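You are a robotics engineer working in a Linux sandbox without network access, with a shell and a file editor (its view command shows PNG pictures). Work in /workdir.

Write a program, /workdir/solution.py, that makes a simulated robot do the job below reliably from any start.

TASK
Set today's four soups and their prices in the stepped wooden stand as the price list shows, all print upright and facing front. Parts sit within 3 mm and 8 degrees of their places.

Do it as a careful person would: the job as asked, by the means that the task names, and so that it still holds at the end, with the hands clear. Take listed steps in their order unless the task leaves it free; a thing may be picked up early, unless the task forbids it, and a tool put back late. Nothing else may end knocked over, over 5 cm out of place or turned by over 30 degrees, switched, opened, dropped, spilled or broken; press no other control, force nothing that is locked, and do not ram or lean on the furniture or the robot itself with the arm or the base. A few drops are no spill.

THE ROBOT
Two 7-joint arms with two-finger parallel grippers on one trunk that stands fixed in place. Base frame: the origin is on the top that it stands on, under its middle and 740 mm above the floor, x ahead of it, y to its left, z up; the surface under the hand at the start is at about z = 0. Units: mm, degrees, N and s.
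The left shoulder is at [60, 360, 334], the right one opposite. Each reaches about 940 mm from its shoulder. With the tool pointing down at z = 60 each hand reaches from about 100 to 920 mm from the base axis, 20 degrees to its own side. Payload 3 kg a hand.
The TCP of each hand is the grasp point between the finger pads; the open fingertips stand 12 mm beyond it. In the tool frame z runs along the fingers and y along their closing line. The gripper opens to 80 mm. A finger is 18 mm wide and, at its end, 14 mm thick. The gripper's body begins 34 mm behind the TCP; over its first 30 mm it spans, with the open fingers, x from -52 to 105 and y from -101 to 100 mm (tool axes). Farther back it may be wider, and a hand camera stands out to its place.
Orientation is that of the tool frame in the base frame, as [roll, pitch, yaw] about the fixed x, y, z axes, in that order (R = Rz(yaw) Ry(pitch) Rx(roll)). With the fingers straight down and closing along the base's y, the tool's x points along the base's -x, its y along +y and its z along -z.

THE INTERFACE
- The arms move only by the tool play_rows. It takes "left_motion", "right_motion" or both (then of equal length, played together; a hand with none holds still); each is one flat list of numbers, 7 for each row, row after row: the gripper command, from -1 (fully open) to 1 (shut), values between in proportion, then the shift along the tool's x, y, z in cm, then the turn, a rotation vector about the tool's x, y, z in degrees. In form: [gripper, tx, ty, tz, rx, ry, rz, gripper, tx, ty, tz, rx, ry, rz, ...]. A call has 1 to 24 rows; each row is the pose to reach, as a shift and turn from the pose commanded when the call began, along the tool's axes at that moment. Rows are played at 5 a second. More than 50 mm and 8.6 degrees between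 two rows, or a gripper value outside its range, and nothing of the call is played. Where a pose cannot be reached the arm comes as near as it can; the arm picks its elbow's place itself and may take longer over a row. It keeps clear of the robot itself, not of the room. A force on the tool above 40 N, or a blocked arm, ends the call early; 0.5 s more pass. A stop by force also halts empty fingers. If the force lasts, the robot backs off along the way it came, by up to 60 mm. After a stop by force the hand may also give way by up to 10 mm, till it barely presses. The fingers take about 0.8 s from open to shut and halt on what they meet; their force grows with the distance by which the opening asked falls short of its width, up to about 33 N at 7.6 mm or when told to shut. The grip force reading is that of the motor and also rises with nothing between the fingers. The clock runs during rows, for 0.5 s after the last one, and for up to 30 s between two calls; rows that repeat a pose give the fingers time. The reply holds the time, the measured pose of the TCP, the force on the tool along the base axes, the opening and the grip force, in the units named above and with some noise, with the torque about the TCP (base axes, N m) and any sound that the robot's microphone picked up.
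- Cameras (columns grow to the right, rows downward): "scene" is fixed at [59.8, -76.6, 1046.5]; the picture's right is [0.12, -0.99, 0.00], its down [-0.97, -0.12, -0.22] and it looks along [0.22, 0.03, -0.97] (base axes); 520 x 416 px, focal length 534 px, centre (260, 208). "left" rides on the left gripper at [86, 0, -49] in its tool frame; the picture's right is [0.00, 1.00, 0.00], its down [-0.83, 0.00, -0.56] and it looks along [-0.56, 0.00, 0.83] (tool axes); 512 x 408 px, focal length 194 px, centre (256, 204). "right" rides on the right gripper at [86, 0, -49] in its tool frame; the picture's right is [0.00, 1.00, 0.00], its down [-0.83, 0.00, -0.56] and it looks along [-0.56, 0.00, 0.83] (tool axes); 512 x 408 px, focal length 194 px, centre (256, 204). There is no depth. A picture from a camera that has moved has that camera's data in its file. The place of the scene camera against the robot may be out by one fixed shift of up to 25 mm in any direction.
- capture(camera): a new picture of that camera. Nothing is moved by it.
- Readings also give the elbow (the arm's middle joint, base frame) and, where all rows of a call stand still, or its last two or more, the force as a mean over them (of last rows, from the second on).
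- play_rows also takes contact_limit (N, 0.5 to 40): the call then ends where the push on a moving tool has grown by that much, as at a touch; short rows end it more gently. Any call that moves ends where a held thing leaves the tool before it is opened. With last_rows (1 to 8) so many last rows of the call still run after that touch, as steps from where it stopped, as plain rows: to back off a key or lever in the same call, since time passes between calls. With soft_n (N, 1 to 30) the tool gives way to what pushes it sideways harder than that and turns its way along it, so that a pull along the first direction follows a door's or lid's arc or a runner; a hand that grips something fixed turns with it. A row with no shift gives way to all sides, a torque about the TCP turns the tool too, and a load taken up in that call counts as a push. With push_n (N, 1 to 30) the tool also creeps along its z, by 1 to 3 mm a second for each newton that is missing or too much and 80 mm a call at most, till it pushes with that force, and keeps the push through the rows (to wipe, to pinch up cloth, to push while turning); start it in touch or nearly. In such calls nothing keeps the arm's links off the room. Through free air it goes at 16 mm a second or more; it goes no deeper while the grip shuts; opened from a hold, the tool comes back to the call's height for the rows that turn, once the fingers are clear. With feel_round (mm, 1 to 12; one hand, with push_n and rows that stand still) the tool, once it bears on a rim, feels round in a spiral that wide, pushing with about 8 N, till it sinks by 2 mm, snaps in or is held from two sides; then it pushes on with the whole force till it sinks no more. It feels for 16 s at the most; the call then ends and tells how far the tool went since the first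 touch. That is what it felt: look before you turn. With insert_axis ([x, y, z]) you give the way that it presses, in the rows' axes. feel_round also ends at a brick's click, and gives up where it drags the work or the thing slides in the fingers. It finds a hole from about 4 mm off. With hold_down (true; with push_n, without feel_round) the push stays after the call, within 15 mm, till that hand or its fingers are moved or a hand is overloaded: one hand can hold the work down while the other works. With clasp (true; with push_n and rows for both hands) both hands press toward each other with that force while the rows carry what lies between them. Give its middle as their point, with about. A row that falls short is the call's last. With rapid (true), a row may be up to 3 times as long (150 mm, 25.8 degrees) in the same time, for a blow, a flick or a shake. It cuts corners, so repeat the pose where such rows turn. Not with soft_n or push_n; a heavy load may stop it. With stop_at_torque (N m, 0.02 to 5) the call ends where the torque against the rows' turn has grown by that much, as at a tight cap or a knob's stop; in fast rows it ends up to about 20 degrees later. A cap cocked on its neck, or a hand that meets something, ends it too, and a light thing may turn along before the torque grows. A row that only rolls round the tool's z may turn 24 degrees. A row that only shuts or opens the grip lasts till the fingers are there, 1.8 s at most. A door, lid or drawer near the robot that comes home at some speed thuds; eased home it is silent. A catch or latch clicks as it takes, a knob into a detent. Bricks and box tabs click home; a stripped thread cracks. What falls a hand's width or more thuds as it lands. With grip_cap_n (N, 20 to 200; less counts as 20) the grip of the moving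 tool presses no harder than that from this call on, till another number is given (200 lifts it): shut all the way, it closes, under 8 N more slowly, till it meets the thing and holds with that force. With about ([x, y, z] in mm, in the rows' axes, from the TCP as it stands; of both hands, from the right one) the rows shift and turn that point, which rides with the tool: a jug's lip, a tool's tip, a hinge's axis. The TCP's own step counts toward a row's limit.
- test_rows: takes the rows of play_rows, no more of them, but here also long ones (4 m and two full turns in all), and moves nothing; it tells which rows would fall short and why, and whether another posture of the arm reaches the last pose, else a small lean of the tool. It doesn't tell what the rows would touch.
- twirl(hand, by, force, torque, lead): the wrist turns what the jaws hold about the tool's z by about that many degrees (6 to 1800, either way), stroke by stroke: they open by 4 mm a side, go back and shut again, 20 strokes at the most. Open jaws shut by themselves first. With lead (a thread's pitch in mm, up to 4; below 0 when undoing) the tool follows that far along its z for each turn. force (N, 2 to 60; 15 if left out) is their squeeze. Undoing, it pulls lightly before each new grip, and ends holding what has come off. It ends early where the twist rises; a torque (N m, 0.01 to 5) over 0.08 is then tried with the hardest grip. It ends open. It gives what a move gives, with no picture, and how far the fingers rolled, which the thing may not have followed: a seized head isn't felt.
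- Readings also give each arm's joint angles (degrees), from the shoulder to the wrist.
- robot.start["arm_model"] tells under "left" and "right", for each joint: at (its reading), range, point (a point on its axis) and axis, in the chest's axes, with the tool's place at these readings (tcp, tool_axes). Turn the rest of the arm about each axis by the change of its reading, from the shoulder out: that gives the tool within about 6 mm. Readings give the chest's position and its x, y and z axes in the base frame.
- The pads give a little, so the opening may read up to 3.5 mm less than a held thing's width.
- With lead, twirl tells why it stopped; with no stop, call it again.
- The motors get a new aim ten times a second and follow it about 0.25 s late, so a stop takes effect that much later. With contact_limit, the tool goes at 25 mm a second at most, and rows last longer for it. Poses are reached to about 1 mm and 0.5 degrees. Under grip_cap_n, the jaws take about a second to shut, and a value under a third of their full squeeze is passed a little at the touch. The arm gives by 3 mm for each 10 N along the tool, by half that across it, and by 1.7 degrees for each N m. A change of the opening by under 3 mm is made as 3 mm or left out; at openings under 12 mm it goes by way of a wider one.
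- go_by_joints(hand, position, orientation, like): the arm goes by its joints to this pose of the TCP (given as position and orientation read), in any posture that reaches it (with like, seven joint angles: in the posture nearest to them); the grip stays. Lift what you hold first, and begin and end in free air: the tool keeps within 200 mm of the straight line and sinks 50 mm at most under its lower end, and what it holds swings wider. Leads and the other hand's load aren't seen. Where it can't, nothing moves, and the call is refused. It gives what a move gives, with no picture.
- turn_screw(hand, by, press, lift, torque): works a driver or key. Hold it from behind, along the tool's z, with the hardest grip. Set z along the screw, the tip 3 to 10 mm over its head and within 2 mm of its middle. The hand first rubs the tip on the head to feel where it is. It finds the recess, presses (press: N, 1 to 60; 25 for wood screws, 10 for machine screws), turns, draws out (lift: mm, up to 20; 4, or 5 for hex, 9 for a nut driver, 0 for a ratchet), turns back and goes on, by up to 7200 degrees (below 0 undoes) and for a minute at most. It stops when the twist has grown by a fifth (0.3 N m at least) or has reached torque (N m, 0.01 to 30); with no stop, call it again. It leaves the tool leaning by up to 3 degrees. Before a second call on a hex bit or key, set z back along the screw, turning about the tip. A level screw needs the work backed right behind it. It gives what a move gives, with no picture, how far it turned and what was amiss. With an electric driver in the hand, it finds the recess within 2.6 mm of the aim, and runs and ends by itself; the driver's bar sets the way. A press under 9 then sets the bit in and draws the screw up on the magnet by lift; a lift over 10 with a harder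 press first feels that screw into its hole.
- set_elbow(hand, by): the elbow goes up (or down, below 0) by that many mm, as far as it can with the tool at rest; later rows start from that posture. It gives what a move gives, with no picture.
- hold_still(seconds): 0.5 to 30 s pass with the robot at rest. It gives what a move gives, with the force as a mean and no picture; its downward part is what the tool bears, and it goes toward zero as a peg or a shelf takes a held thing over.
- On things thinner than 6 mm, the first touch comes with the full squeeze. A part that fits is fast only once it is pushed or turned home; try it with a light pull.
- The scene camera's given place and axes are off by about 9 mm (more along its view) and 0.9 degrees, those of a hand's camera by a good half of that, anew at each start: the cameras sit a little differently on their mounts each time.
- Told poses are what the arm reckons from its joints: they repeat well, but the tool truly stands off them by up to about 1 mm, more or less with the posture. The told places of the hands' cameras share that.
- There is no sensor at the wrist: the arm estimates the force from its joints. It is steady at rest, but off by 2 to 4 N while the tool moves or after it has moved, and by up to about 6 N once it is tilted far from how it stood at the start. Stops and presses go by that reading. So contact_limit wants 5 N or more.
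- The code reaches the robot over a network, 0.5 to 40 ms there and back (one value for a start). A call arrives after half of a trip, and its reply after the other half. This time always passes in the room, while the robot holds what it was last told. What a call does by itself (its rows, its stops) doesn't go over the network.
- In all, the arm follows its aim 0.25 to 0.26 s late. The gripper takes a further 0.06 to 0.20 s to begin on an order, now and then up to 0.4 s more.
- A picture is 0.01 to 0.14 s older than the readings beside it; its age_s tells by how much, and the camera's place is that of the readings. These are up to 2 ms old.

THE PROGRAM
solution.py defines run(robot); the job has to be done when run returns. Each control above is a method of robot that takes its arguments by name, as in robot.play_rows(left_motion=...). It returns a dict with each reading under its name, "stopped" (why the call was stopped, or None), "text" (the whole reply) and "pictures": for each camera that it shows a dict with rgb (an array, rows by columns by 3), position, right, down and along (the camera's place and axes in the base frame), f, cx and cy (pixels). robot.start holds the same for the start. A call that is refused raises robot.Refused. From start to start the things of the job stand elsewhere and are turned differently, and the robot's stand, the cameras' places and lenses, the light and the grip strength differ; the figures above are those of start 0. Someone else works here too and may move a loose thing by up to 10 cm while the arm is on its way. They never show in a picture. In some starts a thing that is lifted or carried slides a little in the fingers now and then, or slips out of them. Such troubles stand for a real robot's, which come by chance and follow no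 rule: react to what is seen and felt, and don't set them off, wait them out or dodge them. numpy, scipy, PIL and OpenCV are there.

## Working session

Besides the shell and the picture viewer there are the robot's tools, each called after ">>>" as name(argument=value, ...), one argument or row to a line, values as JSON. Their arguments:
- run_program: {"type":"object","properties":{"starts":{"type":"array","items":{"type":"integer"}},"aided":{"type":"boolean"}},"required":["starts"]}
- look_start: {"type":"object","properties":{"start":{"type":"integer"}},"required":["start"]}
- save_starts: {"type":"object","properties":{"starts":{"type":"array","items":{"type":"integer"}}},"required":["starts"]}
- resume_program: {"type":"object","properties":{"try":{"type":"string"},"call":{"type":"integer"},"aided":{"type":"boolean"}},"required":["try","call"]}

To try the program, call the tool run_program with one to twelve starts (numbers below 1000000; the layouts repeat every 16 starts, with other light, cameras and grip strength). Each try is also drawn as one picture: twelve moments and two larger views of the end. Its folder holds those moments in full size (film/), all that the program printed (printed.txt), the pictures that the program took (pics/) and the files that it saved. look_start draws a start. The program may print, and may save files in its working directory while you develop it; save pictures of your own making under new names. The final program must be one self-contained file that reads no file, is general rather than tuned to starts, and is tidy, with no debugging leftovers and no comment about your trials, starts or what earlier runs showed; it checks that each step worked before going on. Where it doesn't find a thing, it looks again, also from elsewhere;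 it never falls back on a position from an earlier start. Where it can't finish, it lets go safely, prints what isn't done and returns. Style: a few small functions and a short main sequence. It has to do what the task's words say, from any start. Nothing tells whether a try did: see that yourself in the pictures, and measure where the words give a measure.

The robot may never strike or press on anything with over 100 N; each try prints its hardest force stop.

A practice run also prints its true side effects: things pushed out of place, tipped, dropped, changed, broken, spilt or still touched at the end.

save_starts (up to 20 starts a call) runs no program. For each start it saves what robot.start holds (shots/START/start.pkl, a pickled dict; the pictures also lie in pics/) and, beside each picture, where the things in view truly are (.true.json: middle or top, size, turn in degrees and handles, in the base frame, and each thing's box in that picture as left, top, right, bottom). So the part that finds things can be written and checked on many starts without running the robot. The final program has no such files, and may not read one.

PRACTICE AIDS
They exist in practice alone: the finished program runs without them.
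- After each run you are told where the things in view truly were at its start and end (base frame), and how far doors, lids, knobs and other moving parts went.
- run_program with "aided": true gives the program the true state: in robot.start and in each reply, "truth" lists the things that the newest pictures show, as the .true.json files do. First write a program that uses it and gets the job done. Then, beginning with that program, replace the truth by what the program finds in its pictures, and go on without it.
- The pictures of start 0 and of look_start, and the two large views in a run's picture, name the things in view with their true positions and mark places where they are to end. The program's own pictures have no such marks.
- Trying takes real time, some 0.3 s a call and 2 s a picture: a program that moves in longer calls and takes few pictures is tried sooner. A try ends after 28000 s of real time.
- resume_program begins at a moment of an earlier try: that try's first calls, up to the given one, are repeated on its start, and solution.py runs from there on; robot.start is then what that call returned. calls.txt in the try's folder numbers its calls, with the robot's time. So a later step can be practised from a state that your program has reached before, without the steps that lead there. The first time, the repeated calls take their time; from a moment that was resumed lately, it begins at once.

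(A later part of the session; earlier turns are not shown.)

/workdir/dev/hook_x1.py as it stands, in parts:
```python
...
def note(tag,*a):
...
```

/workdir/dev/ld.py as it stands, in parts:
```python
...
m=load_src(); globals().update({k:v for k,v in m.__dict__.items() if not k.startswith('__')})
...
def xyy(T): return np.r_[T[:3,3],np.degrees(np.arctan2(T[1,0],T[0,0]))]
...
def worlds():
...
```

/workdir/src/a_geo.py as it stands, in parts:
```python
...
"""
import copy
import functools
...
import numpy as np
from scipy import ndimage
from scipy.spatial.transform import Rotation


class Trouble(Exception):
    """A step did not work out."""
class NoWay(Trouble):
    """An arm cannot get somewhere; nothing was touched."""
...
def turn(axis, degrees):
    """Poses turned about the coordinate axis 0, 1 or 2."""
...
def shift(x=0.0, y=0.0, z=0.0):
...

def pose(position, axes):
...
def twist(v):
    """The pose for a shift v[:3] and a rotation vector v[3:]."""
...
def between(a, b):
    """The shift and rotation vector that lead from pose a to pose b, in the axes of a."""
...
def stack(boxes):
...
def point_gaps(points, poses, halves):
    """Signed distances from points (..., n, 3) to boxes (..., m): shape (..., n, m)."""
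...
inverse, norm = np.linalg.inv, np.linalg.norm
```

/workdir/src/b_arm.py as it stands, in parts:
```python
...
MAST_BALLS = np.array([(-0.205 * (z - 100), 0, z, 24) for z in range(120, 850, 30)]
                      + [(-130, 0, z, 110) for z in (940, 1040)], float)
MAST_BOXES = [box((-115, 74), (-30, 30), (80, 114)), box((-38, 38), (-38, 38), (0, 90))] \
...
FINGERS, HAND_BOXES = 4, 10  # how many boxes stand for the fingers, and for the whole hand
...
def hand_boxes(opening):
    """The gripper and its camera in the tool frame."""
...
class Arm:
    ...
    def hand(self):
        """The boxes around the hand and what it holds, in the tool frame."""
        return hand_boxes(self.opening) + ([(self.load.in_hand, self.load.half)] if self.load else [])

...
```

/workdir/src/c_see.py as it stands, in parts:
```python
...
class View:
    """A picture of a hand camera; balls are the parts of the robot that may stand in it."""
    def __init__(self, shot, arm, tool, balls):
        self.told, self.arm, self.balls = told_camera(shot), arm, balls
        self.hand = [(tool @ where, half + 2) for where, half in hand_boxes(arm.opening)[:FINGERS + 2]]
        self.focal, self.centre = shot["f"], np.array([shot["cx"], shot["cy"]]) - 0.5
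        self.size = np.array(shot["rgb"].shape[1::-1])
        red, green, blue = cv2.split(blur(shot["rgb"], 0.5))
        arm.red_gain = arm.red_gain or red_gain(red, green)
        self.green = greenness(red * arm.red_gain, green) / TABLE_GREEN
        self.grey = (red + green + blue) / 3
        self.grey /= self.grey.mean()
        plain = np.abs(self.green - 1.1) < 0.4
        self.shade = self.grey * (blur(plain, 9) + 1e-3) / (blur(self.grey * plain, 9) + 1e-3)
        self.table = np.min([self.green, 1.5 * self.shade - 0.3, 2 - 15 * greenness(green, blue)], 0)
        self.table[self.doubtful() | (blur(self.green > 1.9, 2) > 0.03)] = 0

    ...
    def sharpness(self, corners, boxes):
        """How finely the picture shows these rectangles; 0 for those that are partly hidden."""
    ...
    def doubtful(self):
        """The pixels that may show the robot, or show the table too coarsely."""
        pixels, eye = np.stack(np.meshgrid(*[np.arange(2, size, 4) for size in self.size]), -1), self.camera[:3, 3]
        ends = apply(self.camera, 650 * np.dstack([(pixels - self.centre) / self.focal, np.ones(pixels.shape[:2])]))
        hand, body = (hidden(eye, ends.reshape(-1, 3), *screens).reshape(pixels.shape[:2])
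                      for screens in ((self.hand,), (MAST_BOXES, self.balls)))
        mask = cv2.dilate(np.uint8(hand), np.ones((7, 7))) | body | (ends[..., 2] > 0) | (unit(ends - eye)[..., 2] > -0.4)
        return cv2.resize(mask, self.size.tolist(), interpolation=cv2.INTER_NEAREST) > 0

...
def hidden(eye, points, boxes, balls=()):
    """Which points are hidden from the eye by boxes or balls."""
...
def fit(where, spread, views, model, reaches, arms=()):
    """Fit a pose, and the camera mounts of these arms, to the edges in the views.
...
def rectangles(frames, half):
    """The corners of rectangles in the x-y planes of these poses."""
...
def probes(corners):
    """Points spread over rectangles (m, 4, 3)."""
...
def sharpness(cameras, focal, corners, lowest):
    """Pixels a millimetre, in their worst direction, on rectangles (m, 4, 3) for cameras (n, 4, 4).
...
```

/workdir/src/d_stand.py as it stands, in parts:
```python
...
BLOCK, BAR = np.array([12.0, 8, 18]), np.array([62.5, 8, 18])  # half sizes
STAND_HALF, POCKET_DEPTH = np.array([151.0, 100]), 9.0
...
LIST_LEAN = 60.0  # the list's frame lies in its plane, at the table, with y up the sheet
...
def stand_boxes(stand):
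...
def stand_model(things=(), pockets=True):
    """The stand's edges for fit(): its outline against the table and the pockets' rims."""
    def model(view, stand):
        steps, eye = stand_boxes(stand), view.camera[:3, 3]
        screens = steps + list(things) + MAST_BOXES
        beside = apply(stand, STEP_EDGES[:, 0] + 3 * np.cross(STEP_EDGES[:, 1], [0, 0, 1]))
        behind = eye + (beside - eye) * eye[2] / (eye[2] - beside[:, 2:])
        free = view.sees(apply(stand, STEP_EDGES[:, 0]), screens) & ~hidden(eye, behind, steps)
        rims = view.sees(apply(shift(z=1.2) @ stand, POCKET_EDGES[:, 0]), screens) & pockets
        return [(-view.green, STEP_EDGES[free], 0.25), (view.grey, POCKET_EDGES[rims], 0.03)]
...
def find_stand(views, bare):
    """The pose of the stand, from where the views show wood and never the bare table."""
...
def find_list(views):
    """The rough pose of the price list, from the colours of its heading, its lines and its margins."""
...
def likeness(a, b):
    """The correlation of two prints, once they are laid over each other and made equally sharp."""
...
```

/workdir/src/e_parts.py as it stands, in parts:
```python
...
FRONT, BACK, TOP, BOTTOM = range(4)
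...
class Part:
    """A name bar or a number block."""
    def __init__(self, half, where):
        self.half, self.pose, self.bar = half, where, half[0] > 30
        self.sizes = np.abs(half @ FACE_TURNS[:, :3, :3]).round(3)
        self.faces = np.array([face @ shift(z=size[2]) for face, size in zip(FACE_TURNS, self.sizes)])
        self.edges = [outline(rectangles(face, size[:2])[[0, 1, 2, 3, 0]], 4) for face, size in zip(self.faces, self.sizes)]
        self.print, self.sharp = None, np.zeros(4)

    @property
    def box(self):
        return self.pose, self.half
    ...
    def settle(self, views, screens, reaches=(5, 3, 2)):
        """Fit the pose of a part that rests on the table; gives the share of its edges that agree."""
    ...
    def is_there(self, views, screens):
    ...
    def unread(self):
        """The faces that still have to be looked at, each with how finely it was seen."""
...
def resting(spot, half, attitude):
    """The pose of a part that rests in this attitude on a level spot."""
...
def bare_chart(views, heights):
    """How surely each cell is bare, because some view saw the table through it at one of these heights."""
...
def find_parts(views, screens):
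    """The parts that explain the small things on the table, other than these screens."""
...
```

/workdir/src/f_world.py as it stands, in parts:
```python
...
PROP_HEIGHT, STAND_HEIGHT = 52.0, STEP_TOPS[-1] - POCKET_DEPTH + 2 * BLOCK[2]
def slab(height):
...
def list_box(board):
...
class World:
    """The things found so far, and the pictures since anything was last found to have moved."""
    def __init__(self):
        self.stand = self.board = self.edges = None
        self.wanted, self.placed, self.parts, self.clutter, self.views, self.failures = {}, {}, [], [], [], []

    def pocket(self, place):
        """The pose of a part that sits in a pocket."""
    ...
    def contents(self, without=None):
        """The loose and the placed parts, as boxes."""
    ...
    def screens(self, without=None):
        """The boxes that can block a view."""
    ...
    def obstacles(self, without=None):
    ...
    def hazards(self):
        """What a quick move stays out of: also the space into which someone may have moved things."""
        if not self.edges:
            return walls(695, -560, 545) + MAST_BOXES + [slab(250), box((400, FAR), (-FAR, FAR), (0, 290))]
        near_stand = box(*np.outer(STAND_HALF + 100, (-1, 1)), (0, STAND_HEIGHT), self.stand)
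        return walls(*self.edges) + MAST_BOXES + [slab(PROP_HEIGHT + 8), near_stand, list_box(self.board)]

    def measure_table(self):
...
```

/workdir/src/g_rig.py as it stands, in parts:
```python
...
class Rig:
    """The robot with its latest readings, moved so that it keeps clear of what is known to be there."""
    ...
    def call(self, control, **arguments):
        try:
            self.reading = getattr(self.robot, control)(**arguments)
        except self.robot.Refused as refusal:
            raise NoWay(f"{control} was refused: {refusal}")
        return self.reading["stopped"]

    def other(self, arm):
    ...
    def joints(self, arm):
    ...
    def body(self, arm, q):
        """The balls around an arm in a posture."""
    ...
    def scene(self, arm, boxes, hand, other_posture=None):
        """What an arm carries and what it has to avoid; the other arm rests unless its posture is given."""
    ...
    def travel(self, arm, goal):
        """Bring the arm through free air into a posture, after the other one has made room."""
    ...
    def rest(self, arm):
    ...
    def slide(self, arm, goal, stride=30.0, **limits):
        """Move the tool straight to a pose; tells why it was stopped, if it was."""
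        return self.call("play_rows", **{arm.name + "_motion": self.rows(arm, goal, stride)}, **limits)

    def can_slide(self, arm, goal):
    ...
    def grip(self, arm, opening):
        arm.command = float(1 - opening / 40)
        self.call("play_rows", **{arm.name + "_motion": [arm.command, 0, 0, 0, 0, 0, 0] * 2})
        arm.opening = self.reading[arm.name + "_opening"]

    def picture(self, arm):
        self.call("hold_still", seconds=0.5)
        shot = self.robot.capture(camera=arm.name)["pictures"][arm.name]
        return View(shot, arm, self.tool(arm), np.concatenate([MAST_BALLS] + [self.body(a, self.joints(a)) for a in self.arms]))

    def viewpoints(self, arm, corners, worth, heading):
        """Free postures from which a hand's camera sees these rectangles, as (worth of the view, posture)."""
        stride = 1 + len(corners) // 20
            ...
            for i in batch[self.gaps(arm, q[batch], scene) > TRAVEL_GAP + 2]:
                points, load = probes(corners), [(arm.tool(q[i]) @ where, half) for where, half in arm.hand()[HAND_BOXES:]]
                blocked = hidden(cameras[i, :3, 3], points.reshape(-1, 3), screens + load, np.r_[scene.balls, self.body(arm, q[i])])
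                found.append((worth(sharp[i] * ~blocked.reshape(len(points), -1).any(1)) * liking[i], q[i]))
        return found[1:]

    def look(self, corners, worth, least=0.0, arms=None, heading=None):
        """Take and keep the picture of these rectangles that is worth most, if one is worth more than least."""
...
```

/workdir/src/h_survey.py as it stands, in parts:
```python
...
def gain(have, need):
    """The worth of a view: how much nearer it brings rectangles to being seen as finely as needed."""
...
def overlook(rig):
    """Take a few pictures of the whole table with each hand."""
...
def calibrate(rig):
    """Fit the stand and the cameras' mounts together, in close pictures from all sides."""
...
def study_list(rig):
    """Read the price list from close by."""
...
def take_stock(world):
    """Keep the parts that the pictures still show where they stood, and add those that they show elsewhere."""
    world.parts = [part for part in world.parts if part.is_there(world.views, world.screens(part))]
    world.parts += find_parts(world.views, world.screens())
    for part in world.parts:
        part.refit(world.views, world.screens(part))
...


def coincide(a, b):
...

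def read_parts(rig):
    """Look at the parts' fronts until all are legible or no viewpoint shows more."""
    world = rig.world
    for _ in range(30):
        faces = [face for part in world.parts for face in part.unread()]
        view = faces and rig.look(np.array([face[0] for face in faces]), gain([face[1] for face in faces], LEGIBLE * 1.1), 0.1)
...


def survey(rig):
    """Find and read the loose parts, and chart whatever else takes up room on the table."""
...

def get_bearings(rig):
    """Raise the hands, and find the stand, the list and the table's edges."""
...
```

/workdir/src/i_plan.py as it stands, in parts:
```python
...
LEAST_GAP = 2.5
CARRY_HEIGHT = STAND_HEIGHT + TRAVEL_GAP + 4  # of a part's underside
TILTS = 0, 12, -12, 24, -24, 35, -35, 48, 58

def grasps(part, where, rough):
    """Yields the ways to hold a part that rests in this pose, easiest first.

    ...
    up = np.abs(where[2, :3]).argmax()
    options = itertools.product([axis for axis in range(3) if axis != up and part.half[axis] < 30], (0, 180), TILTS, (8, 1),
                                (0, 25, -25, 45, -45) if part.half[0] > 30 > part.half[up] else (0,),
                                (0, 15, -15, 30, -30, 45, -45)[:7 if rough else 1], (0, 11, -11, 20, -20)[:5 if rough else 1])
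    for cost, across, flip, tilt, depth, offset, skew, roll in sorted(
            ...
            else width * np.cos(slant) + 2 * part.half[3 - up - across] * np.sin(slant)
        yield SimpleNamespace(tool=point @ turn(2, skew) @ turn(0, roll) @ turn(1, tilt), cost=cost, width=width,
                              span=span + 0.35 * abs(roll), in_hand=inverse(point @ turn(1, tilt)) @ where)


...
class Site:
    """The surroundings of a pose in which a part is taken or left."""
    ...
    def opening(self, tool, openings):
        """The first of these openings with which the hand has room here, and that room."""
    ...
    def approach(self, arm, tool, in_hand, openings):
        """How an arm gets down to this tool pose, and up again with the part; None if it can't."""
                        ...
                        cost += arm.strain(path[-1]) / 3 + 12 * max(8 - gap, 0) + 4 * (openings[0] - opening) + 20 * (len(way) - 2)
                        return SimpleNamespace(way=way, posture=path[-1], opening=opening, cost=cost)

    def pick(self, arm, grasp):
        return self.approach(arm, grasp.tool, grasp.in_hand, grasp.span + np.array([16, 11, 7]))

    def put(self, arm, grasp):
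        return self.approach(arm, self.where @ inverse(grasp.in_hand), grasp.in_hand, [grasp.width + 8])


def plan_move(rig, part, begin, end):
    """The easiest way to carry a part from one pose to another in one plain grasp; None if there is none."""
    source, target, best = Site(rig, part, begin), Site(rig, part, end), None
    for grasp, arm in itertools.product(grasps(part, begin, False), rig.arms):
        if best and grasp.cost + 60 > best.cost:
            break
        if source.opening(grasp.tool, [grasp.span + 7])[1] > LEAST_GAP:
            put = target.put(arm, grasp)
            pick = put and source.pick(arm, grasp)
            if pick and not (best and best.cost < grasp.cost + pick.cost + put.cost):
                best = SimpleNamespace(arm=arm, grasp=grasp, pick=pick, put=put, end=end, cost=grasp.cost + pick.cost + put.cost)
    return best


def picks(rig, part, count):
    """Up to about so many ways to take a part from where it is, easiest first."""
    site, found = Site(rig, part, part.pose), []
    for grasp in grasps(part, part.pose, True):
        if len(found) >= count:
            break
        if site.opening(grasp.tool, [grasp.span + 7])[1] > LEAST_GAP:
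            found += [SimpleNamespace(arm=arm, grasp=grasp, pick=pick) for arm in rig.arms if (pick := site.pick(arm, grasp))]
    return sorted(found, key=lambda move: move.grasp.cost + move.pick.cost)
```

```bash
cd /workdir; cp -r src old/src_before_exec; python - <<'E'
def sub(p,a,b):
    s=open(p).read(); assert s.count(a)==1,(p,a,s.count(a)); open(p,'w').write(s.replace(a,b))
sub('src/a_geo.py',"from scipy import ndimage\n","from scipy import ndimage\nfrom scipy.optimize import linear_sum_assignment\n")
sub('src/b_arm.py',"[(self.load.in_hand, self.load.half)]","[(self.load.in_hand, self.load.part.half)]")
sub('src/c_see.py',"""        self.focal, self.centre = shot""","""        self.load = [(tool @ where, half + 3) for where, half in arm.hand()[HAND_BOXES:]]
        self.focal, self.centre = shot""")
sub('src/c_see.py',"for screens in ((self.hand,),","for screens in ((self.hand + self.load,),")
sub('src/d_stand.py',"screens = steps + list(things) + MAST_BOXES","screens = steps + list(things) + MAST_BOXES + view.load")
sub('src/e_parts.py',"""        self.print, self.sharp = None, np.zeros(4)

""","""        self.print, self.sharp = None, np.zeros(4)
        self.home, self.handled, self.reachable = where, False, False

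""")
sub('src/f_world.py',"""        self.stand = self.board = self.edges = None
""","""        self.stand = self.board = self.edges = None
        self.settled = False
""")
sub('src/f_world.py',"[slab(PROP_HEIGHT + 8), near_stand, list_box(self.board)]\n","""[slab(PROP_HEIGHT + 8), near_stand, list_box(self.board)] + self.contents()

    def check_stand(self, view):
        \"\"\"Make sure that the stand is still in its place, if this view shows enough of it.\"\"\"
        spots = np.array([self.pocket(place) @ shift(z=POCKET_DEPTH - BLOCK[2]) for place in self.wanted])
        if (view.sharpness(rectangles(spots, BLOCK[:2]), MAST_BOXES + stand_boxes(self.stand)) > 0.4).sum() > 3 \\
                and fit(self.stand, [3, 3, 0, 0, 0, 1], [view], stand_model(self.contents()), [3, 2])[1] < 0.45:
            raise Trouble("the stand has been moved")
""")
sub('src/g_rig.py',"""        return self.reading["stopped"]
""","""        stopped = self.reading["stopped"]
        for arm in self.arms:
            arm.opening = round(self.reading[arm.name + "_opening"])
            if arm.load and (arm.opening < arm.load.width - 5 or "left the tool" in (stopped or "")):
                arm.load = None
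                raise Trouble("a part slipped out of the fingers")
        return stopped
""")
sub('src/g_rig.py',"""        arm.opening = self.reading[arm.name + "_opening"]

""","\n")
sub('src/g_rig.py',"""        return View(shot, arm, self.tool(arm), np.concatenate([MAST_BALLS] + [self.body(a, self.joints(a)) for a in self.arms]))
""","""        view = View(shot, arm, self.tool(arm), np.concatenate([MAST_BALLS] + [self.body(a, self.joints(a)) for a in self.arms]))
        if self.world.settled:
            self.world.check_stand(view)
        return view
""")
sub('src/g_rig.py',"""                points, load = probes(corners), [(arm.tool(q[i]) @ where, half) for where, half in arm.hand()[HAND_BOXES:]]
                blocked = hidden(cameras[i, :3, 3], points.reshape(-1, 3), screens + load, np.r_[scene.balls, self.body(arm, q[i])])
                found.append((worth(sharp[i] * ~blocked.reshape(len(points), -1).any(1)) * liking[i], q[i]))""",
"""                blocked = hidden(cameras[i, :3, 3], probes(corners).reshape(-1, 3), screens, np.r_[scene.balls, self.body(arm, q[i])])
                found.append((worth(sharp[i] * ~blocked.reshape(len(corners), -1).any(1)) * liking[i], q[i]))""")
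s=open('src/h_survey.py').read()
s=s[:s.index('def get_bearings')]+'''def find_furniture(rig):
    """Find the stand, the list and the table's edges for the first time."""
    world = rig.world
    rig.look(rectangles(shift(560) @ turn(2, -90) @ turn(0, LIST_LEAN) @ shift(y=150), (330, 150))[None], gain([0], 1.0))
    world.stand, world.board = find_stand(world.views, bare_chart(world.views, (3, 13))), find_list(world.views)
    if world.stand is None or world.board is None:
        raise Trouble("the stand or the price list was not found")
    world.measure_table()
    calibrate(rig)
    study_list(rig)
    world.measure_table()


def find_stand_again(rig):
    world, model = rig.world, stand_model(rig.world.contents())
    rig.look(rectangles(world.stand @ shift(z=50), STAND_HALF + 60)[None], gain([0], 1.0))
    if fit(world.stand, [3, 3, 0, 0, 0, 1], world.views, model, [3, 2])[1] < 0.6:
        found = find_stand(world.views, bare_chart(world.views, (3, 13)))
        world.stand = world.stand if found is None else found
    world.stand, share = fit(world.stand, [3, 3, 0, 0, 0, 1], world.views, stand_model(world.contents()), [3, 2])
    if share < 0.6:
        raise Trouble("the stand was not seen clearly")


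def get_bearings(rig):
    """Look over the whole table afresh."""
    world = rig.world
    world.settled, world.views = False, []
    if not world.wanted:
        world.edges = None
    overlook(rig)
    if world.wanted:
        find_stand_again(rig)
    else:
        find_furniture(rig)
    world.settled = True
'''
s=s.replace('''    world.parts = [part for part in world.parts if part.is_there(world.views, world.screens(part))]
    world.parts += find_parts(world.views, world.screens())
''','''    world.parts = [part for part in world.parts if part.is_there(world.views, world.screens(part))]
    world.parts += find_parts(world.views, world.screens())
''')
open('src/h_survey.py','w').write(s)

s=open('src/i_plan.py').read()
s=s.replace("TILTS = 0, 12, -12, 24, -24, 35, -35, 48, 58","TILTS = 0, 12, -12, 24, -24, 35, -35, 48, -48, 58, -58")
s=s.replace("""                                (0, 25, -25, 45, -45) if part.half[0] > 30 > part.half[up] else (0,),
""","""                                offsets,
""")
s=s.replace("""    options = itertools.product([axis""","""    offsets = (0,) if up == part.half.argmax() else (0, 25, -25, 45, -45) if part.bar else (0, 7, -7)
    options = itertools.product([axis""")
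s=s.replace("""        yield SimpleNamespace(tool=point @ turn(2, skew) @ turn(0, roll) @ turn(1, tilt), cost=cost, width=width,
                              span=span + 0.35 * abs(roll), in_hand=inverse(point @ turn(1, tilt)) @ where)""",
"""        yield SimpleNamespace(part=part, cost=cost, across=across, width=width, span=span + 0.35 * abs(roll),
                              tool=point @ turn(2, skew) @ turn(0, roll) @ turn(1, tilt),
                              in_hand=inverse(point @ turn(1, tilt)) @ where)""")
s=s[:s.index('    def pick(self')]+'''    def pick(self, arm, grasp):
        return self.approach(arm, grasp.tool, grasp.in_hand, grasp.span + np.array([16, 11, 7]))

    def put(self, arm, grasp):
        return self.approach(arm, self.where @ inverse(grasp.in_hand), grasp.in_hand, [grasp.width + 8])

    def moves(self, step, holds):
        """Yields the arms and grasps, out of these holds, with which a step (pick or put) can be done here."""
        for grasp in holds:
            if self.opening(grasp.tool, [grasp.span + 7])[1] > LEAST_GAP:
                for arm in self.rig.arms:
                    if approach := step(self, arm, grasp):
                        yield SimpleNamespace(arm=arm, grasp=grasp, pick=approach, cost=grasp.cost + approach.cost)


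def first(items, count=None):
    return next(iter(items), None) if count is None else list(itertools.islice(items, count))


def plan_move(rig, part, end):
    """The easiest way to carry a part to a pose in one plain grasp; None if there is none."""
    source, target, best = Site(rig, part, part.pose), Site(rig, part, end), None
    for grasp, arm in itertools.product(grasps(part, part.pose, False), rig.arms):
        if best and grasp.cost + 60 > best.cost:
            break
        if source.opening(grasp.tool, [grasp.span + 7])[1] > LEAST_GAP:
            put = target.put(arm, grasp)
            pick = put and source.pick(arm, grasp)
            if pick and not (best and best.cost < grasp.cost + pick.cost + put.cost):
                best = SimpleNamespace(arm=arm, grasp=grasp, pick=pick, put=put, cost=grasp.cost + pick.cost + put.cost)
    return best


def free_spots(rig, part):
    """Spots on the table with room around them, roomiest and nearest to the part first."""
    spots = np.array(list(itertools.product(range(180, 560, 35), range(-560, 480, 35), [20])), float)
    poses, halves = stack(rig.world.obstacles(part)[1:] + rig.arms[0].foot_boxes + rig.arms[1].foot_boxes)
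    tall = poses[:, 2, 3] + (np.abs(poses[:, 2, :3]) * halves).sum(1) > PROP_HEIGHT + 3
    room = (point_gaps(spots, poses, halves) - np.where(tall, 70, 25)).min(1) - part.half[0]
    costs = norm(spots - part.pose[:3, 3], axis=1) - 8 * np.minimum(room, 50)
    return [shift(*spots[i, :2]) for i in np.argsort(costs) if room[i] > 0]


def turns_needed(part, where):
    """How many quarter turns about the fingers' closing line it takes to bring a part upright."""
    up = where[2, :3]
    return (1, 2 if part.bar else 1, 0 if up[2] > 0 else 2)[np.abs(up).argmax()]


def ways_to_right(part):
    """Yields grasps, each with an attitude nearer to upright in which it can leave the part on the table."""
    for lean, grasp, sense in itertools.product((4, 13), grasps(part, part.pose, False), (1, -1)):
        attitude = pose((0, 0, 0), part.pose[:3, :3]) @ turn(grasp.across, sense * (90 - lean * (not part.bar)))
        if turns_needed(part, attitude) < turns_needed(part, part.pose):
            poses, halves = stack(hand_boxes(grasp.width))
            poses = resting(shift(), part.half, attitude) @ inverse(grasp.in_hand) @ poses
            if (poses[:, 2, 3] - (np.abs(poses[:, 2, :3]) * halves).sum(1)).min() > LEAST_GAP:
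                grasp = copy.copy(grasp)
                grasp.attitude = attitude
                yield grasp


def plan_relay(rig, part, holds, suits):
    """A way to set a part down on a free spot that suits, with one of these holds; None if there is none."""
    moves = sorted(first(Site(rig, part, part.pose).moves(Site.pick, holds), 8), key=lambda move: move.cost)
    for spot in free_spots(rig, part)[:60] if moves else ():
        options = []
        for yaw, move in itertools.product(range(0, 360, 60), moves):
            site = Site(rig, part, resting(spot @ turn(2, yaw), part.half, move.grasp.attitude))
            if put := site.put(move.arm, move.grasp):
                options.append((move.cost + put.cost, site, put, move))
        for _, site, put, move in sorted(options, key=lambda option: option[0]):
            if suits(site):
                move.put = put
                return move
'''
s=s.replace("in_hand=inverse(point @ turn(1, tilt)) @ where)","in_hand=inverse(point @ turn(1, tilt)) @ where, attitude=pose((0, 0, 0), where[:3, :3]))")
s=s.replace("return SimpleNamespace(way=way, posture","return SimpleNamespace(where=self.where, way=way, posture")
s=s.replace("""                grasp = copy.copy(grasp)
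                grasp.attitude = attitude
                yield grasp
""","""                yield SimpleNamespace(**vars(grasp) | {"attitude": attitude})
""")
open('src/i_plan.py','w').write(s)
E
cat > src/j_handle.py <<'E'


# ------------------------------------------------------------------ handling

TOUCH = 8.0  # N


@contextlib.contextmanager
def visit(rig, arm, approach):
    """Hover over a site, and be above it again afterwards; an approach that goes wrong is not tried again."""
    try:
        rig.travel(arm, approach.posture)
        try:
            yield
        finally:
            for tool in approach.way[1:]:
                if tool[2, 3] > rig.tool(arm)[2, 3] + 3:
                    rig.slide(arm, tool, 15)
    except Trouble:
        rig.world.failures.append((arm, approach.way[0]))
        raise


def lower(rig, arm, tools, short=0.0):
    """Go down along these poses until a touch, which may come up to short before the last one."""
    for tool in tools:
        if not rig.can_slide(arm, tool):
            raise NoWay(f"the {arm.name} arm cannot go down here")
        if rig.slide(arm, tool, 12, contact_limit=TOUCH) and rig.tool(arm)[2, 3] > tools[-1][2, 3] + short + 1.5:
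            raise Trouble("the hand met something on its way down")


def take(rig, move):
    """Grip a part where a last picture shows it, and lift it."""
    world, arm, grasp, part = rig.world, move.arm, move.grasp, move.grasp.part
    rig.grip(arm, move.pick.opening)
    with visit(rig, arm, move.pick):
        seen = copy.copy(part)
        share = seen.settle([rig.picture(arm)], world.screens(part))
        note("take", share, between(part.pose, seen.pose)[[0, 1, 5]])
        if share < 0.5 or not coincide(part, seen):
            raise Trouble("a part is no longer where it was")
        way = move.pick.way = [seen.pose @ inverse(part.pose) @ tool for tool in move.pick.way]
        lower(rig, arm, way[-2::-1])
        miss = between(rig.tool(arm), way[0])
        rig.grip(arm, 0)
        if abs(arm.opening - grasp.width) > 3:
            rig.grip(arm, move.pick.opening)
            raise Trouble("the fingers did not close on the part")
        grasp.in_hand = twist(miss * (1, 0, 1, 0, 1, 0)) @ grasp.in_hand
        arm.load, part.handled, world.views = grasp, True, []
        world.parts.remove(part)


def has_slid(rig, view):
    """Measure how the part sits between the fingers; tells whether that differs from what was thought."""
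    arm, load = view.arm, view.arm.load
    held, free = rig.tool(arm) @ load.in_hand, np.arange(3) != load.across
    seen, share = fit(held, np.r_[4 * free, 8 * ~free] + 0.3, [view], load.part.model([]), [6, 4, 2, 2])
    slide = between(held, seen)
    note("held", share, slide)
    if share > 0.6 and (norm(slide[:3]) > 1.5 or norm(slide[3:]) > 1.5):
        load.in_hand = inverse(rig.tool(arm)) @ seen
        return True


def let_go(rig, arm, opening):
    arm.load = None
    rig.grip(arm, opening)


def set_down(rig, arm, put):
    """Leave the held part on the table, and see how it stands."""
    world, part = rig.world, arm.load.part
    with visit(rig, arm, put):
        has_slid(rig, rig.picture(arm))
        lower(rig, arm, put.way[-2:0:-1] + [shift(z=-8) @ put.way[0]], 18)
        note("set", between(put.way[0], rig.tool(arm))[:3])
        let_go(rig, arm, put.opening)
    level = np.abs(put.where[2, :3]).argmax()
    lean = Rotation.align_vectors([0, 0, np.sign(put.where[2, level])], put.where[:3, level])[0]
    part.pose = resting(shift(*put.where[:2, 3]), part.half, pose((0, 0, 0), lean.as_matrix() @ put.where[:3, :3]))
    world.parts.append(part)
    world.views = [rig.picture(arm)]
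    share = part.settle(world.views, world.screens(part), (8, 5, 3, 2))
    note("stands", share, between(put.where, part.pose))
    if share < 0.6:
        raise Trouble("a part did not stay where it was set down")


def insert(rig, arm, put, place):
    """Seat the held part in its pocket, by feel if it meets the rim, and see that it sits there."""
    world, part = rig.world, arm.load.part
    with visit(rig, arm, put):
        view = rig.picture(arm)
        has_slid(rig, view)
        old = world.stand
        world.stand, share = fit(world.stand, [3, 3, 0, 0, 0, 1], [view], stand_model(world.contents()), [3, 2])
        seat = world.pocket(place) @ inverse(arm.load.in_hand)
        put.way = [seat @ inverse(put.way[0]) @ tool for tool in put.way]
        lower(rig, arm, put.way[-2:0:-1] + [shift(z=POCKET_DEPTH + 4) @ seat], 0)
        rig.picture(arm)
        lower(rig, arm, [shift(z=-5) @ seat], POCKET_DEPTH + 9)
        note("insert", share, between(old, world.stand)[[0, 1, 5]], between(world.pocket(place), rig.tool(arm) @ arm.load.in_hand))
        if rig.tool(arm)[2, 3] > seat[2, 3] + 2.5:
            rig.call("play_rows", **{arm.name + "_motion": [1, 0, 0, 0, 0, 0, 0] * 4}, push_n=TOUCH, feel_round=4,
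                     insert_axis=(-rig.tool(arm)[2, :3]).tolist())
            note("felt", between(world.pocket(place), rig.tool(arm) @ arm.load.in_hand), rig.reading["stopped"][:80])
        if rig.tool(arm)[2, 3] > seat[2, 3] + 4:
            raise Trouble("a part did not go into its pocket")
        let_go(rig, arm, put.opening)
        world.placed[place] = part
    seen, share = fit(world.pocket(place), [2, 2, 4, 2, 4, 2], [rig.picture(arm)], part.model(world.screens(part)), [4, 2, 2])
    note("seated", share, between(world.pocket(place), seen))
E
cat > src/k_job.py <<'E'


# ------------------------------------------------------------------ the job

READABLE = 0.55  # pixels a millimetre


def match(world):
    """The loose part for each empty pocket: one whose print agrees, else one not read yet, else none."""
    places = [place for place in world.wanted if place not in world.placed]
    scores = np.c_[np.full((len(places), len(world.parts)), -9.0), np.full((len(places),) * 2, -0.001)]
    for (row, place), (column, part) in itertools.product(enumerate(places), enumerate(world.parts)):
        if part.bar == (place[1] == 0):
            read = part.sharp[FRONT] > READABLE
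            scores[row, column] = read and likeness(world.wanted[place], part.print) - (0.72 if part.bar else 0.975)
    return {places[row]: world.parts[column] for row, column in zip(*linear_sum_assignment(scores, maximize=True))
            if column < len(world.parts)}


def stays_reachable(rig, part):
    """Whether a hand could still get at a part with all pockets filled."""
    if not part.reachable:
        full = copy.copy(rig)
        full.world = copy.copy(rig.world)
        full.world.parts = []
        full.world.placed = {place: Part(BLOCK if place[1] else BAR, None) for place in rig.world.wanted}
        part.reachable = bool(first(Site(full, part, part.pose).moves(Site.pick, grasps(part, part.pose, False))))
    return part.reachable


def relay(rig, part, end):
    """Set a part down in the open, nearer to upright, where it can be read and taken on to a pose."""
    onward = first(Site(rig, part, end).moves(Site.put, grasps(part, end, False)), 4)

    def suits(site):
        if turns_needed(part, site.where):
            return True
        front = rectangles(site.where @ part.faces[FRONT], part.half[::2])[None]
        return (not onward or any(site.put(move.arm, move.grasp) for move in onward)) and (
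            part.sharp[FRONT] > READABLE or any(value > 0.6 for arm in rig.arms for value, _ in rig.viewpoints(arm, front, gain([0], 1), None)))

    move = plan_relay(rig, part, ways_to_right(part), suits) or plan_relay(rig, part, grasps(part, part.pose, True), suits)
    if move:
        note("relay", move.arm.name, part.pose[:3, 3], move.put.where[:3, 3], move.cost, move.put.cost)
        take(rig, move)
        set_down(rig, move.arm, move.put)
        read_parts(rig, [part])
    return move


def advance(rig, matches):
    """Make the next move towards filling the stand, from its lowest step up and from the mast outwards."""
    world = rig.world
    place = min(matches, key=lambda place: (place[0], norm(world.pocket(place)[:2, 3])))
    part = matches[place]
    for other, end in sorted(matches.items()):
        if end is not part and not stays_reachable(rig, end) and relay(rig, end, world.pocket(other)):
            return
    ready = part.sharp[FRONT] > READABLE and part.sharp[BOTTOM] and not turns_needed(part, part.pose)
    if move := ready and plan_move(rig, part, world.pocket(place)):
        note("==", place, move.arm.name, part.pose[:2, 3], move.cost, likeness(world.wanted[place], part.print))
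        take(rig, move)
        return insert(rig, move.arm, move.put, place)
    near = sorted(matches, key=lambda other: norm(matches[other].pose[:3, 3] - part.pose[:3, 3]))
    if not any(relay(rig, matches[other], world.pocket(other)) for other in near[:3]):
        raise Trouble("no hand can get at a part")


def fill_stand(rig):
    for _ in range(60):
        matches = match(rig.world)
        if not matches:
            return
        advance(rig, matches)


def free_hands(rig):
    """Set down whatever a hand still holds."""
    for arm in rig.arms:
        part = arm.load and arm.load.part
        for spot in free_spots(rig, part) if part else ():
            for yaw in range(0, 360, 60):
                put = arm.load and Site(rig, part, resting(spot @ turn(2, yaw), part.half, arm.load.attitude)).put(arm, arm.load)
                if put:
                    set_down(rig, arm, put)


def run(robot):
    rig = Rig(robot, World())
    rows = [float(value) for k in range(1, 5) for value in (-1, 2 * k, 0, -4 * k, 0, 0, 0)]
    rig.call("play_rows", left_motion=rows, right_motion=rows)
    for _ in range(8):
        try:
            rig.world.settled = False
            free_hands(rig)
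            get_bearings(rig)
            survey(rig)
            fill_stand(rig)
            break
        except Trouble as trouble:
            print("Looking again:", trouble)
    for arm in rig.arms:
        rig.rest(arm)
    print("Empty:", [place for place in rig.world.wanted if place not in rig.world.placed])
E
sed -i 's/^import copy$/import contextlib\nimport copy/' src/a_geo.py
python - <<'E'
p='/workdir/src/h_survey.py'; s=open(p).read()
s=s.replace('''def read_parts(rig):
    """Look at the parts' fronts until all are legible or no viewpoint shows more."""
    world = rig.world
    for _ in range(30):
        faces = [face for part in world.parts for face in part.unread()]''','''def read_parts(rig, parts):
    """Look at the fronts of these parts until all are legible or no viewpoint shows more."""
    world = rig.world
    for _ in range(30):
        faces = [face for part in parts if part in world.parts for face in part.unread()]''').replace("read_parts(rig)\n","read_parts(rig, world.parts)\n")
open(p,'w').write(s)
E
cat > dev/t37.py <<'E'
# offline sequencing with ideal handling
from ld import *
rig,get=worlds()
ops=[]
def take(rig,mv):
    mv.arm.load=mv.grasp; rig.world.parts.remove(mv.grasp.part); ops.append('%s%d'%(mv.arm.name[0],mv.cost))
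def set_down(rig,arm,put):
    p=arm.load.part; arm.load=None; ops[-1]+='>R%s%s'%(p.pose[:2,3].round().astype(int),put.where[:2,3].round().astype(int)); p.pose=put.where; rig.world.parts.append(p); p.reachable=False
def insert(rig,arm,put,place):
    rig.world.placed[place]=arm.load.part; arm.load=None; ops[-1]+='>%d%d'%place
def read_parts(rig,parts):
    for p in parts: p.sharp[:]=1
m.take,m.set_down,m.insert,m.read_parts=take,set_down,insert,read_parts; m.note=lambda *a:None; m.likeness=lambda a,b:1
for s in map(int,sys.argv[1:]):
    w=get(s); w.parts=[p for p in w.parts if p.pose[0,3]<640]; rnd=np.random.default_rng(s); t0=time.time(); ops.clear()
    w.clutter=[(shift(*c[0][:2,3],26),np.r_[c[1][:2],26]) for c in w.clutter if c[0][0,3]>540]
    need=[p for p in w.parts if not (abs(xyy(p.pose)[3]+90)<6 and min(norm(p.pose[:2,3]-x) for x in((291,-320),(346,-430),(291,-220),(346,-330),(346,-380),(291,-270)))<5) and not (p.bar and abs(p.pose[0,3]-335)<3)]
    rnd.shuffle(need); M={}
    for place in sorted(w.wanted):
        c=[p for p in need if p.bar==(place[1]==0)]
        if c: need.remove(c[0]); M[place]=c[0]
    m.match=lambda w:{k:v for k,v in M.items() if k not in w.placed}
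    try: m.fill_stand(rig)
    except Trouble as e: ops.append('FAIL '+str(e))
    print(s,'%.0fs'%(time.time()-t0),len(w.placed),' '.join(ops),flush=True)
E
cd dev; export OMP_NUM_THREADS=1 OPENBLAS_NUM_THREADS=1; (timeout 560 python t37.py 0 1 2 3 4 5 6 7 > o1.txt 2>&1 &) ; timeout 560 python t37.py 8 9 10 11 12 13 14 15 > o2.txt 2>&1; cat o1.txt o2.txt | cut -c1-600
```

```text
0 41s 18 l157>R[  88 -214][ 215 -385] r107>R[461  15][ 425 -560] l210>04 l161>03 r46>02 r78>00 r46>R[ 493 -247][ 425 -245] l174>14 r45>R[ 519 -344][ 460 -420] r53>13 l109>12 l114>11 r117>10 l107>24 r72>23 r244>R[ 112 -454][ 215 -420] l128>22 r35>20 l141>34 l138>33 l62>32 l49>31 r49>30
1 20s 18 l58>00 l172>R[ 60 -79][ 180 -210] l97>02 l109>03 l145>04 r48>10 l54>11 r101>12 r58>13 l327>R[ 93 -32][ 180 -210] l97>14 r98>20 r28>22 l53>23 r27>24 r135>30 r54>31 l51>32 r151>33 r73>R[148  82][180 105] r40>34
2 24s 18 r72>00 l145>02 r213>R[ 145 -462][ 180 -525] r238>03 l150>04 l41>10 l49>11 l116>12 r144>13 l128>14 l110>20 r31>22 l20>R[ 220 -169][ 180 -140] l56>23 r77>R[ 521 -327][ 460 -490] r40>24 r55>30 r33>31 l54>32 l141>33 r345>34
3 34s 18 r171>R[503 156][180 140] r48>04 l99>03 r97>02 l189>00 l55>14 l107>13 r51>12 l61>11 r192>10 l249>24 l46>23 l47>22 r231>R[175 295][ 425 -350] r57>20 l43>34 l44>33 l48>32 r49>31 l22>30
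4 40s 18 l51>02 l119>03 r286>04 r169>00 r35>12 l266>R[ 185 -294][ 215 -350] l105>11 r79>13 r94>14 l37>10 r187>22 r230>R[ 131 -458][ 180 -525] r231>23 r93>24 r139>20 l139>32 r47>31 l106>33 r145>R[ 542 -310][ 460 -385] r31>34 r164>30
5 28s 18 r183>00 l203>02 r175>03 r30>04 l39>10 l58>11 r227>12 l52>13 r169>R[ 165 -429][ 215 -420] l159>14 r111>20 l92>22 r34>23 l58>24 r51>30 l90>31 l50>32 r59>33 r103>34
6 31s 18 l75>04 r55>03 r99>02 l354>00 l162>R[116 -26][180 -35] l88>14 r143>13 l172>R[393   7][ 425 -140] r55>12 r60>11 l179>10 l46>24 l41>23 l60>22 r57>R[147 186][ 320 -210] r109>20 l40>34 l39>33 r93>32 l172>31 l140>R[285 455][ 355 -175] l60>30
7 63s 18 r631>R[187 304][ 320 -385] l86>00 l82>02 r67>03 l86>04 r178>10 l47>11 r41>12 l86>R[ 89 -77][ 390 -175] l21>R[ 139 -106][ 180 -140] l549>R[ 97 -17][ 285 -350] l77>13 r46>14 l73>20 l135>22 r141>23 r90>24 r153>30 r134>31 r158>32 l263>33 l119>R[ 197 -299][ 215 -315] l217>34
8 41s 18 r64>02 l212>03 l53>04 l76>00 r72>12 r112>R[ 463 -177][ 390 -245] l48>11 l65>R[ 236 -324][ 250 -315] l55>13 l52>14 r96>10 l47>22 r76>23 l56>24 l336>R[ 53 209][215 280] r90>20 r110>32 l19>R[ 167 -100][ 180 -175] l81>31 r39>33 r42>34 l28>30
9 32s 18 r492>R[210 204][ 425 -315] l83>00 l84>02 r115>R[101  78][180 -70] l37>03 l209>04 r52>10 l78>11 r147>12 l145>R[ 73 -77][ 180 -105] l69>13 l213>14 l7>R[527 476][ 425 -315] r52>20 r152>22 l274>23 l83>R[193  60][180 -70] r143>24 l131>R[234 541][ 180 -140] l97>30 r54>R[486 -24][390 -70] r45>31 r83>R[280  -5][ 180 -105] l178>32 r63>33 r93>34
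10 27s 18 r202>R[238   1][180 -35] r92>02 l4>R[470 335][495 455] l119>00 l20>R[115 -94][ 180 -105] l54>03 l70>04 r37>11 l94>12 l246>R[104 184][495 455] l35>10 r322>R[95 14][ 180 -105] l42>13 r52>R[132  86][180 245] r127>14 l98>22 l86>R[390 320][460 455] l35>20 l98>23 r37>24 l151>R[ 191 -280][ 215 -315] l55>31 l50>32 r82>R[261 269][215 315] r130>30 r67>33 r153>34
11 94s 18 r355>R[107 233][390 385] l78>00 l93>02 r76>R[ 272 -537][ 285 -560] r111>03 l54>04 l9>R[420 217][460 350] l34>10 r66>R[ 399 -424][ 425 -490] r34>11 r43>12 l48>13 r9>R[ 443 -154][ 390 -175] r37>14 r124>20 r39>R[ 506 -191][ 390 -175] r37>22 l67>R[  88 -162][ 285 -175] l47>23 l87>R[ 209 -213][ 215 -210] l88>24 r84>R[297 255][460 350] l74>30 l49>31 r33>32 l132>R[ 209 -396][ 215 -245] l87>33 r274>34
12 45s 18 r133>R[479 -81][ 495 -455] l90>02 r30>R[ 401 -412][ 390 -420] r64>03 l53>04 l318>R[481 181][425 455] l124>00 l19>R[ 282 -160][ 180 -140] l48>12 r29>R[158  69][180  70] r51>11 l56>R[ 287 -367][ 285 -420] l150>13 l91>R[ 226 -304][ 215 -315] l123>14 l29>R[566 340][460 420] l79>10 r75>22 r79>R[ 478 -165][ 460 -350] r30>23 l70>R[  69 -125][ 180 -140] l50>24 r118>20 l294>R[ 80 -26][ 215 -315] l130>32 r33>31 r7>R[ 440 -252][ 390 -245] l48>33 l183>34 r123>R[225 354][215 350] r148>30
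13 150s 17 l249>00 l92>02 r101>R[454 -14][ 460 -140] r50>03 r98>04 l261>10 r82>11 r76>R[438  52][ 460 -140] r50>12 r64>13 r157>14 l105>20 r192>22 r227>23 r69>24 r195>30 r86>31 r251>32 l77>R[ 207 -283][ 215 -245] r292>33 FAIL no hand can get at a part
14 31s 18 r136>R[ 460 -177][ 495 -525] r111>00 l100>02 l93>R[450  97][425 315] l50>03 l65>04 r151>10 r131>11 r238>R[ 130 -453][ 180 -525] r279>12 r139>13 l99>14 r72>20 r45>22 r68>23 l110>24 l32>30 l176>31 l150>R[ 155 -226][ 215 -385] l104>32 r100>33 r97>R[ 478 -228][ 425 -350] r70>34
15 64s 18 l379>R[478 263][ 250 -385] r170>R[506  17][ 425 -175] l104>04 l94>03 l97>02 r241>R[121 224][ 180 -175] l165>00 l45>14 l47>13 r96>12 r101>R[121  73][ 180 -105] l65>11 l175>10 l101>24 r105>R[ 526 -164][ 460 -175] l46>23 r59>22 l296>R[224 382][215 385] r232>20 l86>34 r52>33 l42>32 l45>31 l89>30
```

```bash
cd /workdir; ls src
cat > dev/hook_log.py <<'E'

import pickle, time, traceback
OUT=[]; SHOTS=[]; RIG=[]
def note(tag,*a):
    f=lambda v: np.round(v,1 if np.ndim(v) else 2).tolist() if isinstance(v,(np.ndarray,float,np.floating,list)) else v
    OUT.append('%4d %3d '%(RIG[0].reading['time'],len(SHOTS))+tag+' '+' '.join(str(f(v)) for v in a))
    open('notes.txt','a').write(OUT[-1]+'\n')
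_run=run; _Rig=Rig
class Rig(_Rig):
    def __init__(s,*a): _Rig.__init__(s,*a); RIG.append(s)
def _init(self,*a):
    Exception.__init__(self,*a); r=RIG[0]
    note('!!'+type(self).__name__,str(a[0])[:200],*[r.tool(x)[:3,3].round() for x in r.arms],[f.name for f in traceback.extract_stack()[-6:-1] if f.name[0]!='<'].__repr__())
Trouble.__init__=_init
_survey=survey
def survey(rig):
    _survey(rig); w=rig.world; M=match(w)
    note('survey','parts',len(w.parts),'matched',len(M),'of',len(w.wanted)-len(w.placed),'clutter',len(w.clutter),'unread',sum(p.sharp[0]<=READABLE for p in w.parts),
         'lying',*[np.r_[p.pose[:3,3],p.pose[2,:3]] for p in w.parts if p.pose[2,2]<.9],'cpu',round(time.process_time()))
    STATES.append(dict(n=len(SHOTS),stand=w.stand,clutter=w.clutter,placed=list(w.placed),parts=[(p.bar,p.pose,p.sharp.copy(),p.print) for p in w.parts]))
STATES=[]
def run(robot):
    t0=time.time()
    class R:
        Refused=robot.Refused; start=robot.start
        def __getattr__(s,k): return getattr(robot,k)
        def capture(s,camera):
            rig=RIG[0]; world=rig.world
            r=robot.capture(camera=camera); a=[a for a in rig.arms if a.name==camera][0]
            SHOTS.append(dict(r['pictures'][camera],name=camera,tool=rig.tool(a),q=[rig.joints(x) for x in rig.arms],opening=a.opening,truth=r.get('truth',[]),
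               load=a.load and (a.load.part.bar,a.load.in_hand,a.load.across,a.load.width),stand=world.stand,contents=world.contents(),placed=list(world.placed)))
            return r
    try:
        _run(R())
    finally:
        rig=RIG[0]; world=rig.world
        print('real',round(time.time()-t0),'cpu',round(time.process_time()),'pics',len(SHOTS))
        pickle.dump(dict(shots=SHOTS,states=STATES,start=dict(robot.start),stand=world.stand,board=world.board,edges=world.edges,clutter=world.clutter,wanted=world.wanted,
            mounts={a.name:a.mount_error for a in rig.arms},parts=[(p.bar,p.pose,p.sharp,p.print) for p in world.parts]),open('log.pkl','wb'))
E
cat > mk.sh <<'E'
cat src/*.py dev/hook_log.py > solution.py; python -c "import solution"
E
sh mk.sh; rm -rf runs/00[1-5]_* ; du -sh runs
```

```text
a_geo.py
b_arm.py
c_see.py
d_stand.py
e_parts.py
f_world.py
g_rig.py
h_survey.py
i_plan.py
j_handle.py
k_job.py
818M	runs
```

>>> run_program(
  starts=[5,4],
  aided=true,
)

```text
start 5: the program ran to its end; ended at 1508 s after 843 calls; force stops 0; side effects: none; picture: runs/018_start5/film.png
truly, at the start (base frame, mm): price stand middle [279.0, -43.0, 44.0], turned -2.0 degrees; clam chowder name bar middle [529.0, 233.0, 18.0], turned 89.0 degrees; number one block middle [459.0, -478.0, 18.0], turned 108.0 degrees; number two block middle [358.0, -351.0, 18.0], turned -143.0 degrees; number nine block middle [308.0, -412.0, 18.0], turned -92.0 degrees; number nine block middle [364.0, -288.0, 18.0], turned 14.0 degrees; number eight block middle [484.0, -231.0, 18.0], turned 17.0 degrees; number four block middle [276.0, -212.0, 18.0], turned -117.0 degrees; number nine block middle [242.0, -295.0, 18.0], turned 120.0 degrees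; tortilla name bar middle [415.0, 173.0, 18.0], turned -125.0 degrees; number one block middle [165.0, -429.0, 18.0], turned 145.0 degrees; number zero block middle [294.0, -470.0, 18.0], turned 66.0 degrees; number four block middle [209.0, -241.0, 18.0], turned 92.0 degrees; number nine block middle [386.0, -470.0, 18.0], turned 59.0 degrees; black bean name bar middle [263.0, 210.0, 18.0], turned -118.0 degrees; number nine block middle [256.0, -516.0, 18.0], turned 53.0 degrees
truly, at the end (base frame, mm): price stand middle [279.0, -43.0, 44.0], turned -2.0 degrees; clam chowder name bar middle [529.0, 233.0, 18.0], turned 89.0 degrees; number one block middle [459.0, -478.0, 18.0], turned 108.0 degrees; number two block middle [358.0, -351.0, 18.0], turned -143.0 degrees; number nine block middle [308.0, -412.0, 18.0], turned -92.0 degrees; number nine block middle [364.0, -288.0, 18.0], turned 14.0 degrees; tomato basil name bar middle [124.0, 178.0, 18.0], turned -64.0 degrees; number eight block middle [484.0, -231.0, 18.0], turned 17.0 degrees; number four block middle [276.0, -212.0, 18.0], turned -117.0 degrees; number nine block middle [242.0, -295.0, 18.0], turned 120.0 degrees; tortilla name bar middle [415.0, 173.0, 18.0], turned -125.0 degrees; number one block middle [165.0, -429.0, 18.0], turned 145.0 degrees; number zero block middle [294.0, -470.0, 18.0], turned 66.0 degrees; number four block middle [209.0, -241.0, 18.0], turned 92.0 degrees; number nine block middle [386.0, -470.0, 18.0], turned 59.0 degrees; black bean name bar middle [235.0, 355.0, 18.0], turned 128.0 degrees
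Looking again: go_by_joints was refused: it found no way there; nothing moved
Looking again: a part did not stay where it was set down
Looking again: go_by_joints was refused: it found no way there; nothing moved
Looking again: go_by_joints was refused: it found no way there; nothing moved
Looking again: the hand met something on its way down
Looking again: the right arm cannot go down here
Looking again: the hand met something on its way down
Looking again: the right arm cannot go down here
Empty: [(0, 0), (0, 2), (0, 3), (0, 4), (1, 0), (1, 1), (1, 2), (1, 3), (1, 4), (2, 0), (2, 2), (2, 3), (2, 4), (3, 0), (3, 1), (3, 2), (3, 3), (3, 4)]
real 1218 cpu 408 pics 105

start 4: the program crashed; ended at 672 s after 357 calls; force stops 0; side effects: pb digit is still touched; picture: runs/018_start4/film.png
truly, at the start (base frame, mm): price stand middle [318.0, -64.0, 44.0], turned 86.0 degrees; clam chowder name bar middle [453.0, 252.0, 18.0], turned 95.0 degrees; number one block middle [294.0, -386.0, 18.0], turned -142.0 degrees; number two block middle [450.0, -356.0, 18.0], turned -120.0 degrees; number nine block middle [492.0, -347.0, 18.0], turned 131.0 degrees; number nine block middle [341.0, -372.0, 18.0], turned 138.0 degrees; tomato basil name bar middle [177.0, 206.0, 18.0], turned 142.0 degrees; number eight block middle [132.0, -458.0, 18.0], turned -168.0 degrees; number four block middle [343.0, -251.0, 18.0], turned -62.0 degrees; number nine block middle [256.0, -490.0, 18.0], turned -87.0 degrees; tortilla name bar middle [476.0, -22.0, 18.0], turned 76.0 degrees; number one block middle [185.0, -294.0, 18.0], turned -60.0 degrees; number zero block middle [389.0, -535.0, 18.0], turned -132.0 degrees; number four block middle [541.0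, -311.0, 18.0], turned -63.0 degrees; number nine block middle [465.0, -232.0, 18.0], turned -90.0 degrees; black bean name bar middle [272.0, 237.0, 18.0], turned 98.0 degrees
truly, at the end (base frame, mm): price stand middle [315.0, -66.0, 44.0], turned 86.0 degrees; number one block middle [294.0, -386.0, 18.0], turned -142.0 degrees; number two block middle [450.0, -356.0, 18.0], turned -120.0 degrees; number nine block middle [492.0, -347.0, 18.0], turned 131.0 degrees; number nine block middle [341.0, -372.0, 18.0], turned 138.0 degrees; tomato basil name bar middle [177.0, 206.0, 18.0], turned 142.0 degrees; number eight block middle [132.0, -458.0, 18.0], turned -168.0 degrees; number four block middle [343.0, -251.0, 18.0], turned -62.0 degrees; number nine block middle [256.0, -490.0, 18.0], turned -87.0 degrees; tortilla name bar middle [476.0, -22.0, 18.0], turned 76.0 degrees; number zero block middle [389.0, -535.0, 18.0], turned -132.0 degrees; number four block middle [405.0, 29.0, 140.0], turned 86.0 degrees; number nine block middle [465.0, -232.0, 18.0], turned -90.0 degrees; black bean name bar middle [272.0, 237.0, 18.0], turned 98.0 degrees; number nine block middle [402.0, -17.0, 31.0], turned 86.0 degrees; number nine block middle [145.0, -529.0, 18.0], turned 2.0 degrees
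real 525 cpu 130 pics 56
Traceback (most recent call last):
  File "solution.py", line 1566, in run
    _run(R())
    ~~~~^^^^^
  File "solution.py", line 1526, in run
    fill_stand(rig)
    ~~~~~~~~~~^^^^^
  File "solution.py", line 1502, in fill_stand
    advance(rig, matches)
    ~~~~~~~^^^^^^^^^^^^^^
  File "solution.py", line 1491, in advance
    return insert(rig, move.arm, move.put, place)
  File "solution.py", line 1422, in insert
    note("felt", between(world.pocket(place), rig.tool(arm) @ arm.load.in_hand), rig.reading["stopped"][:80])
                                                                                 ~~~~~~~~~~~~~~~~~~~~~~^^^^^
TypeError: 'NoneType' object is not subscriptable
```

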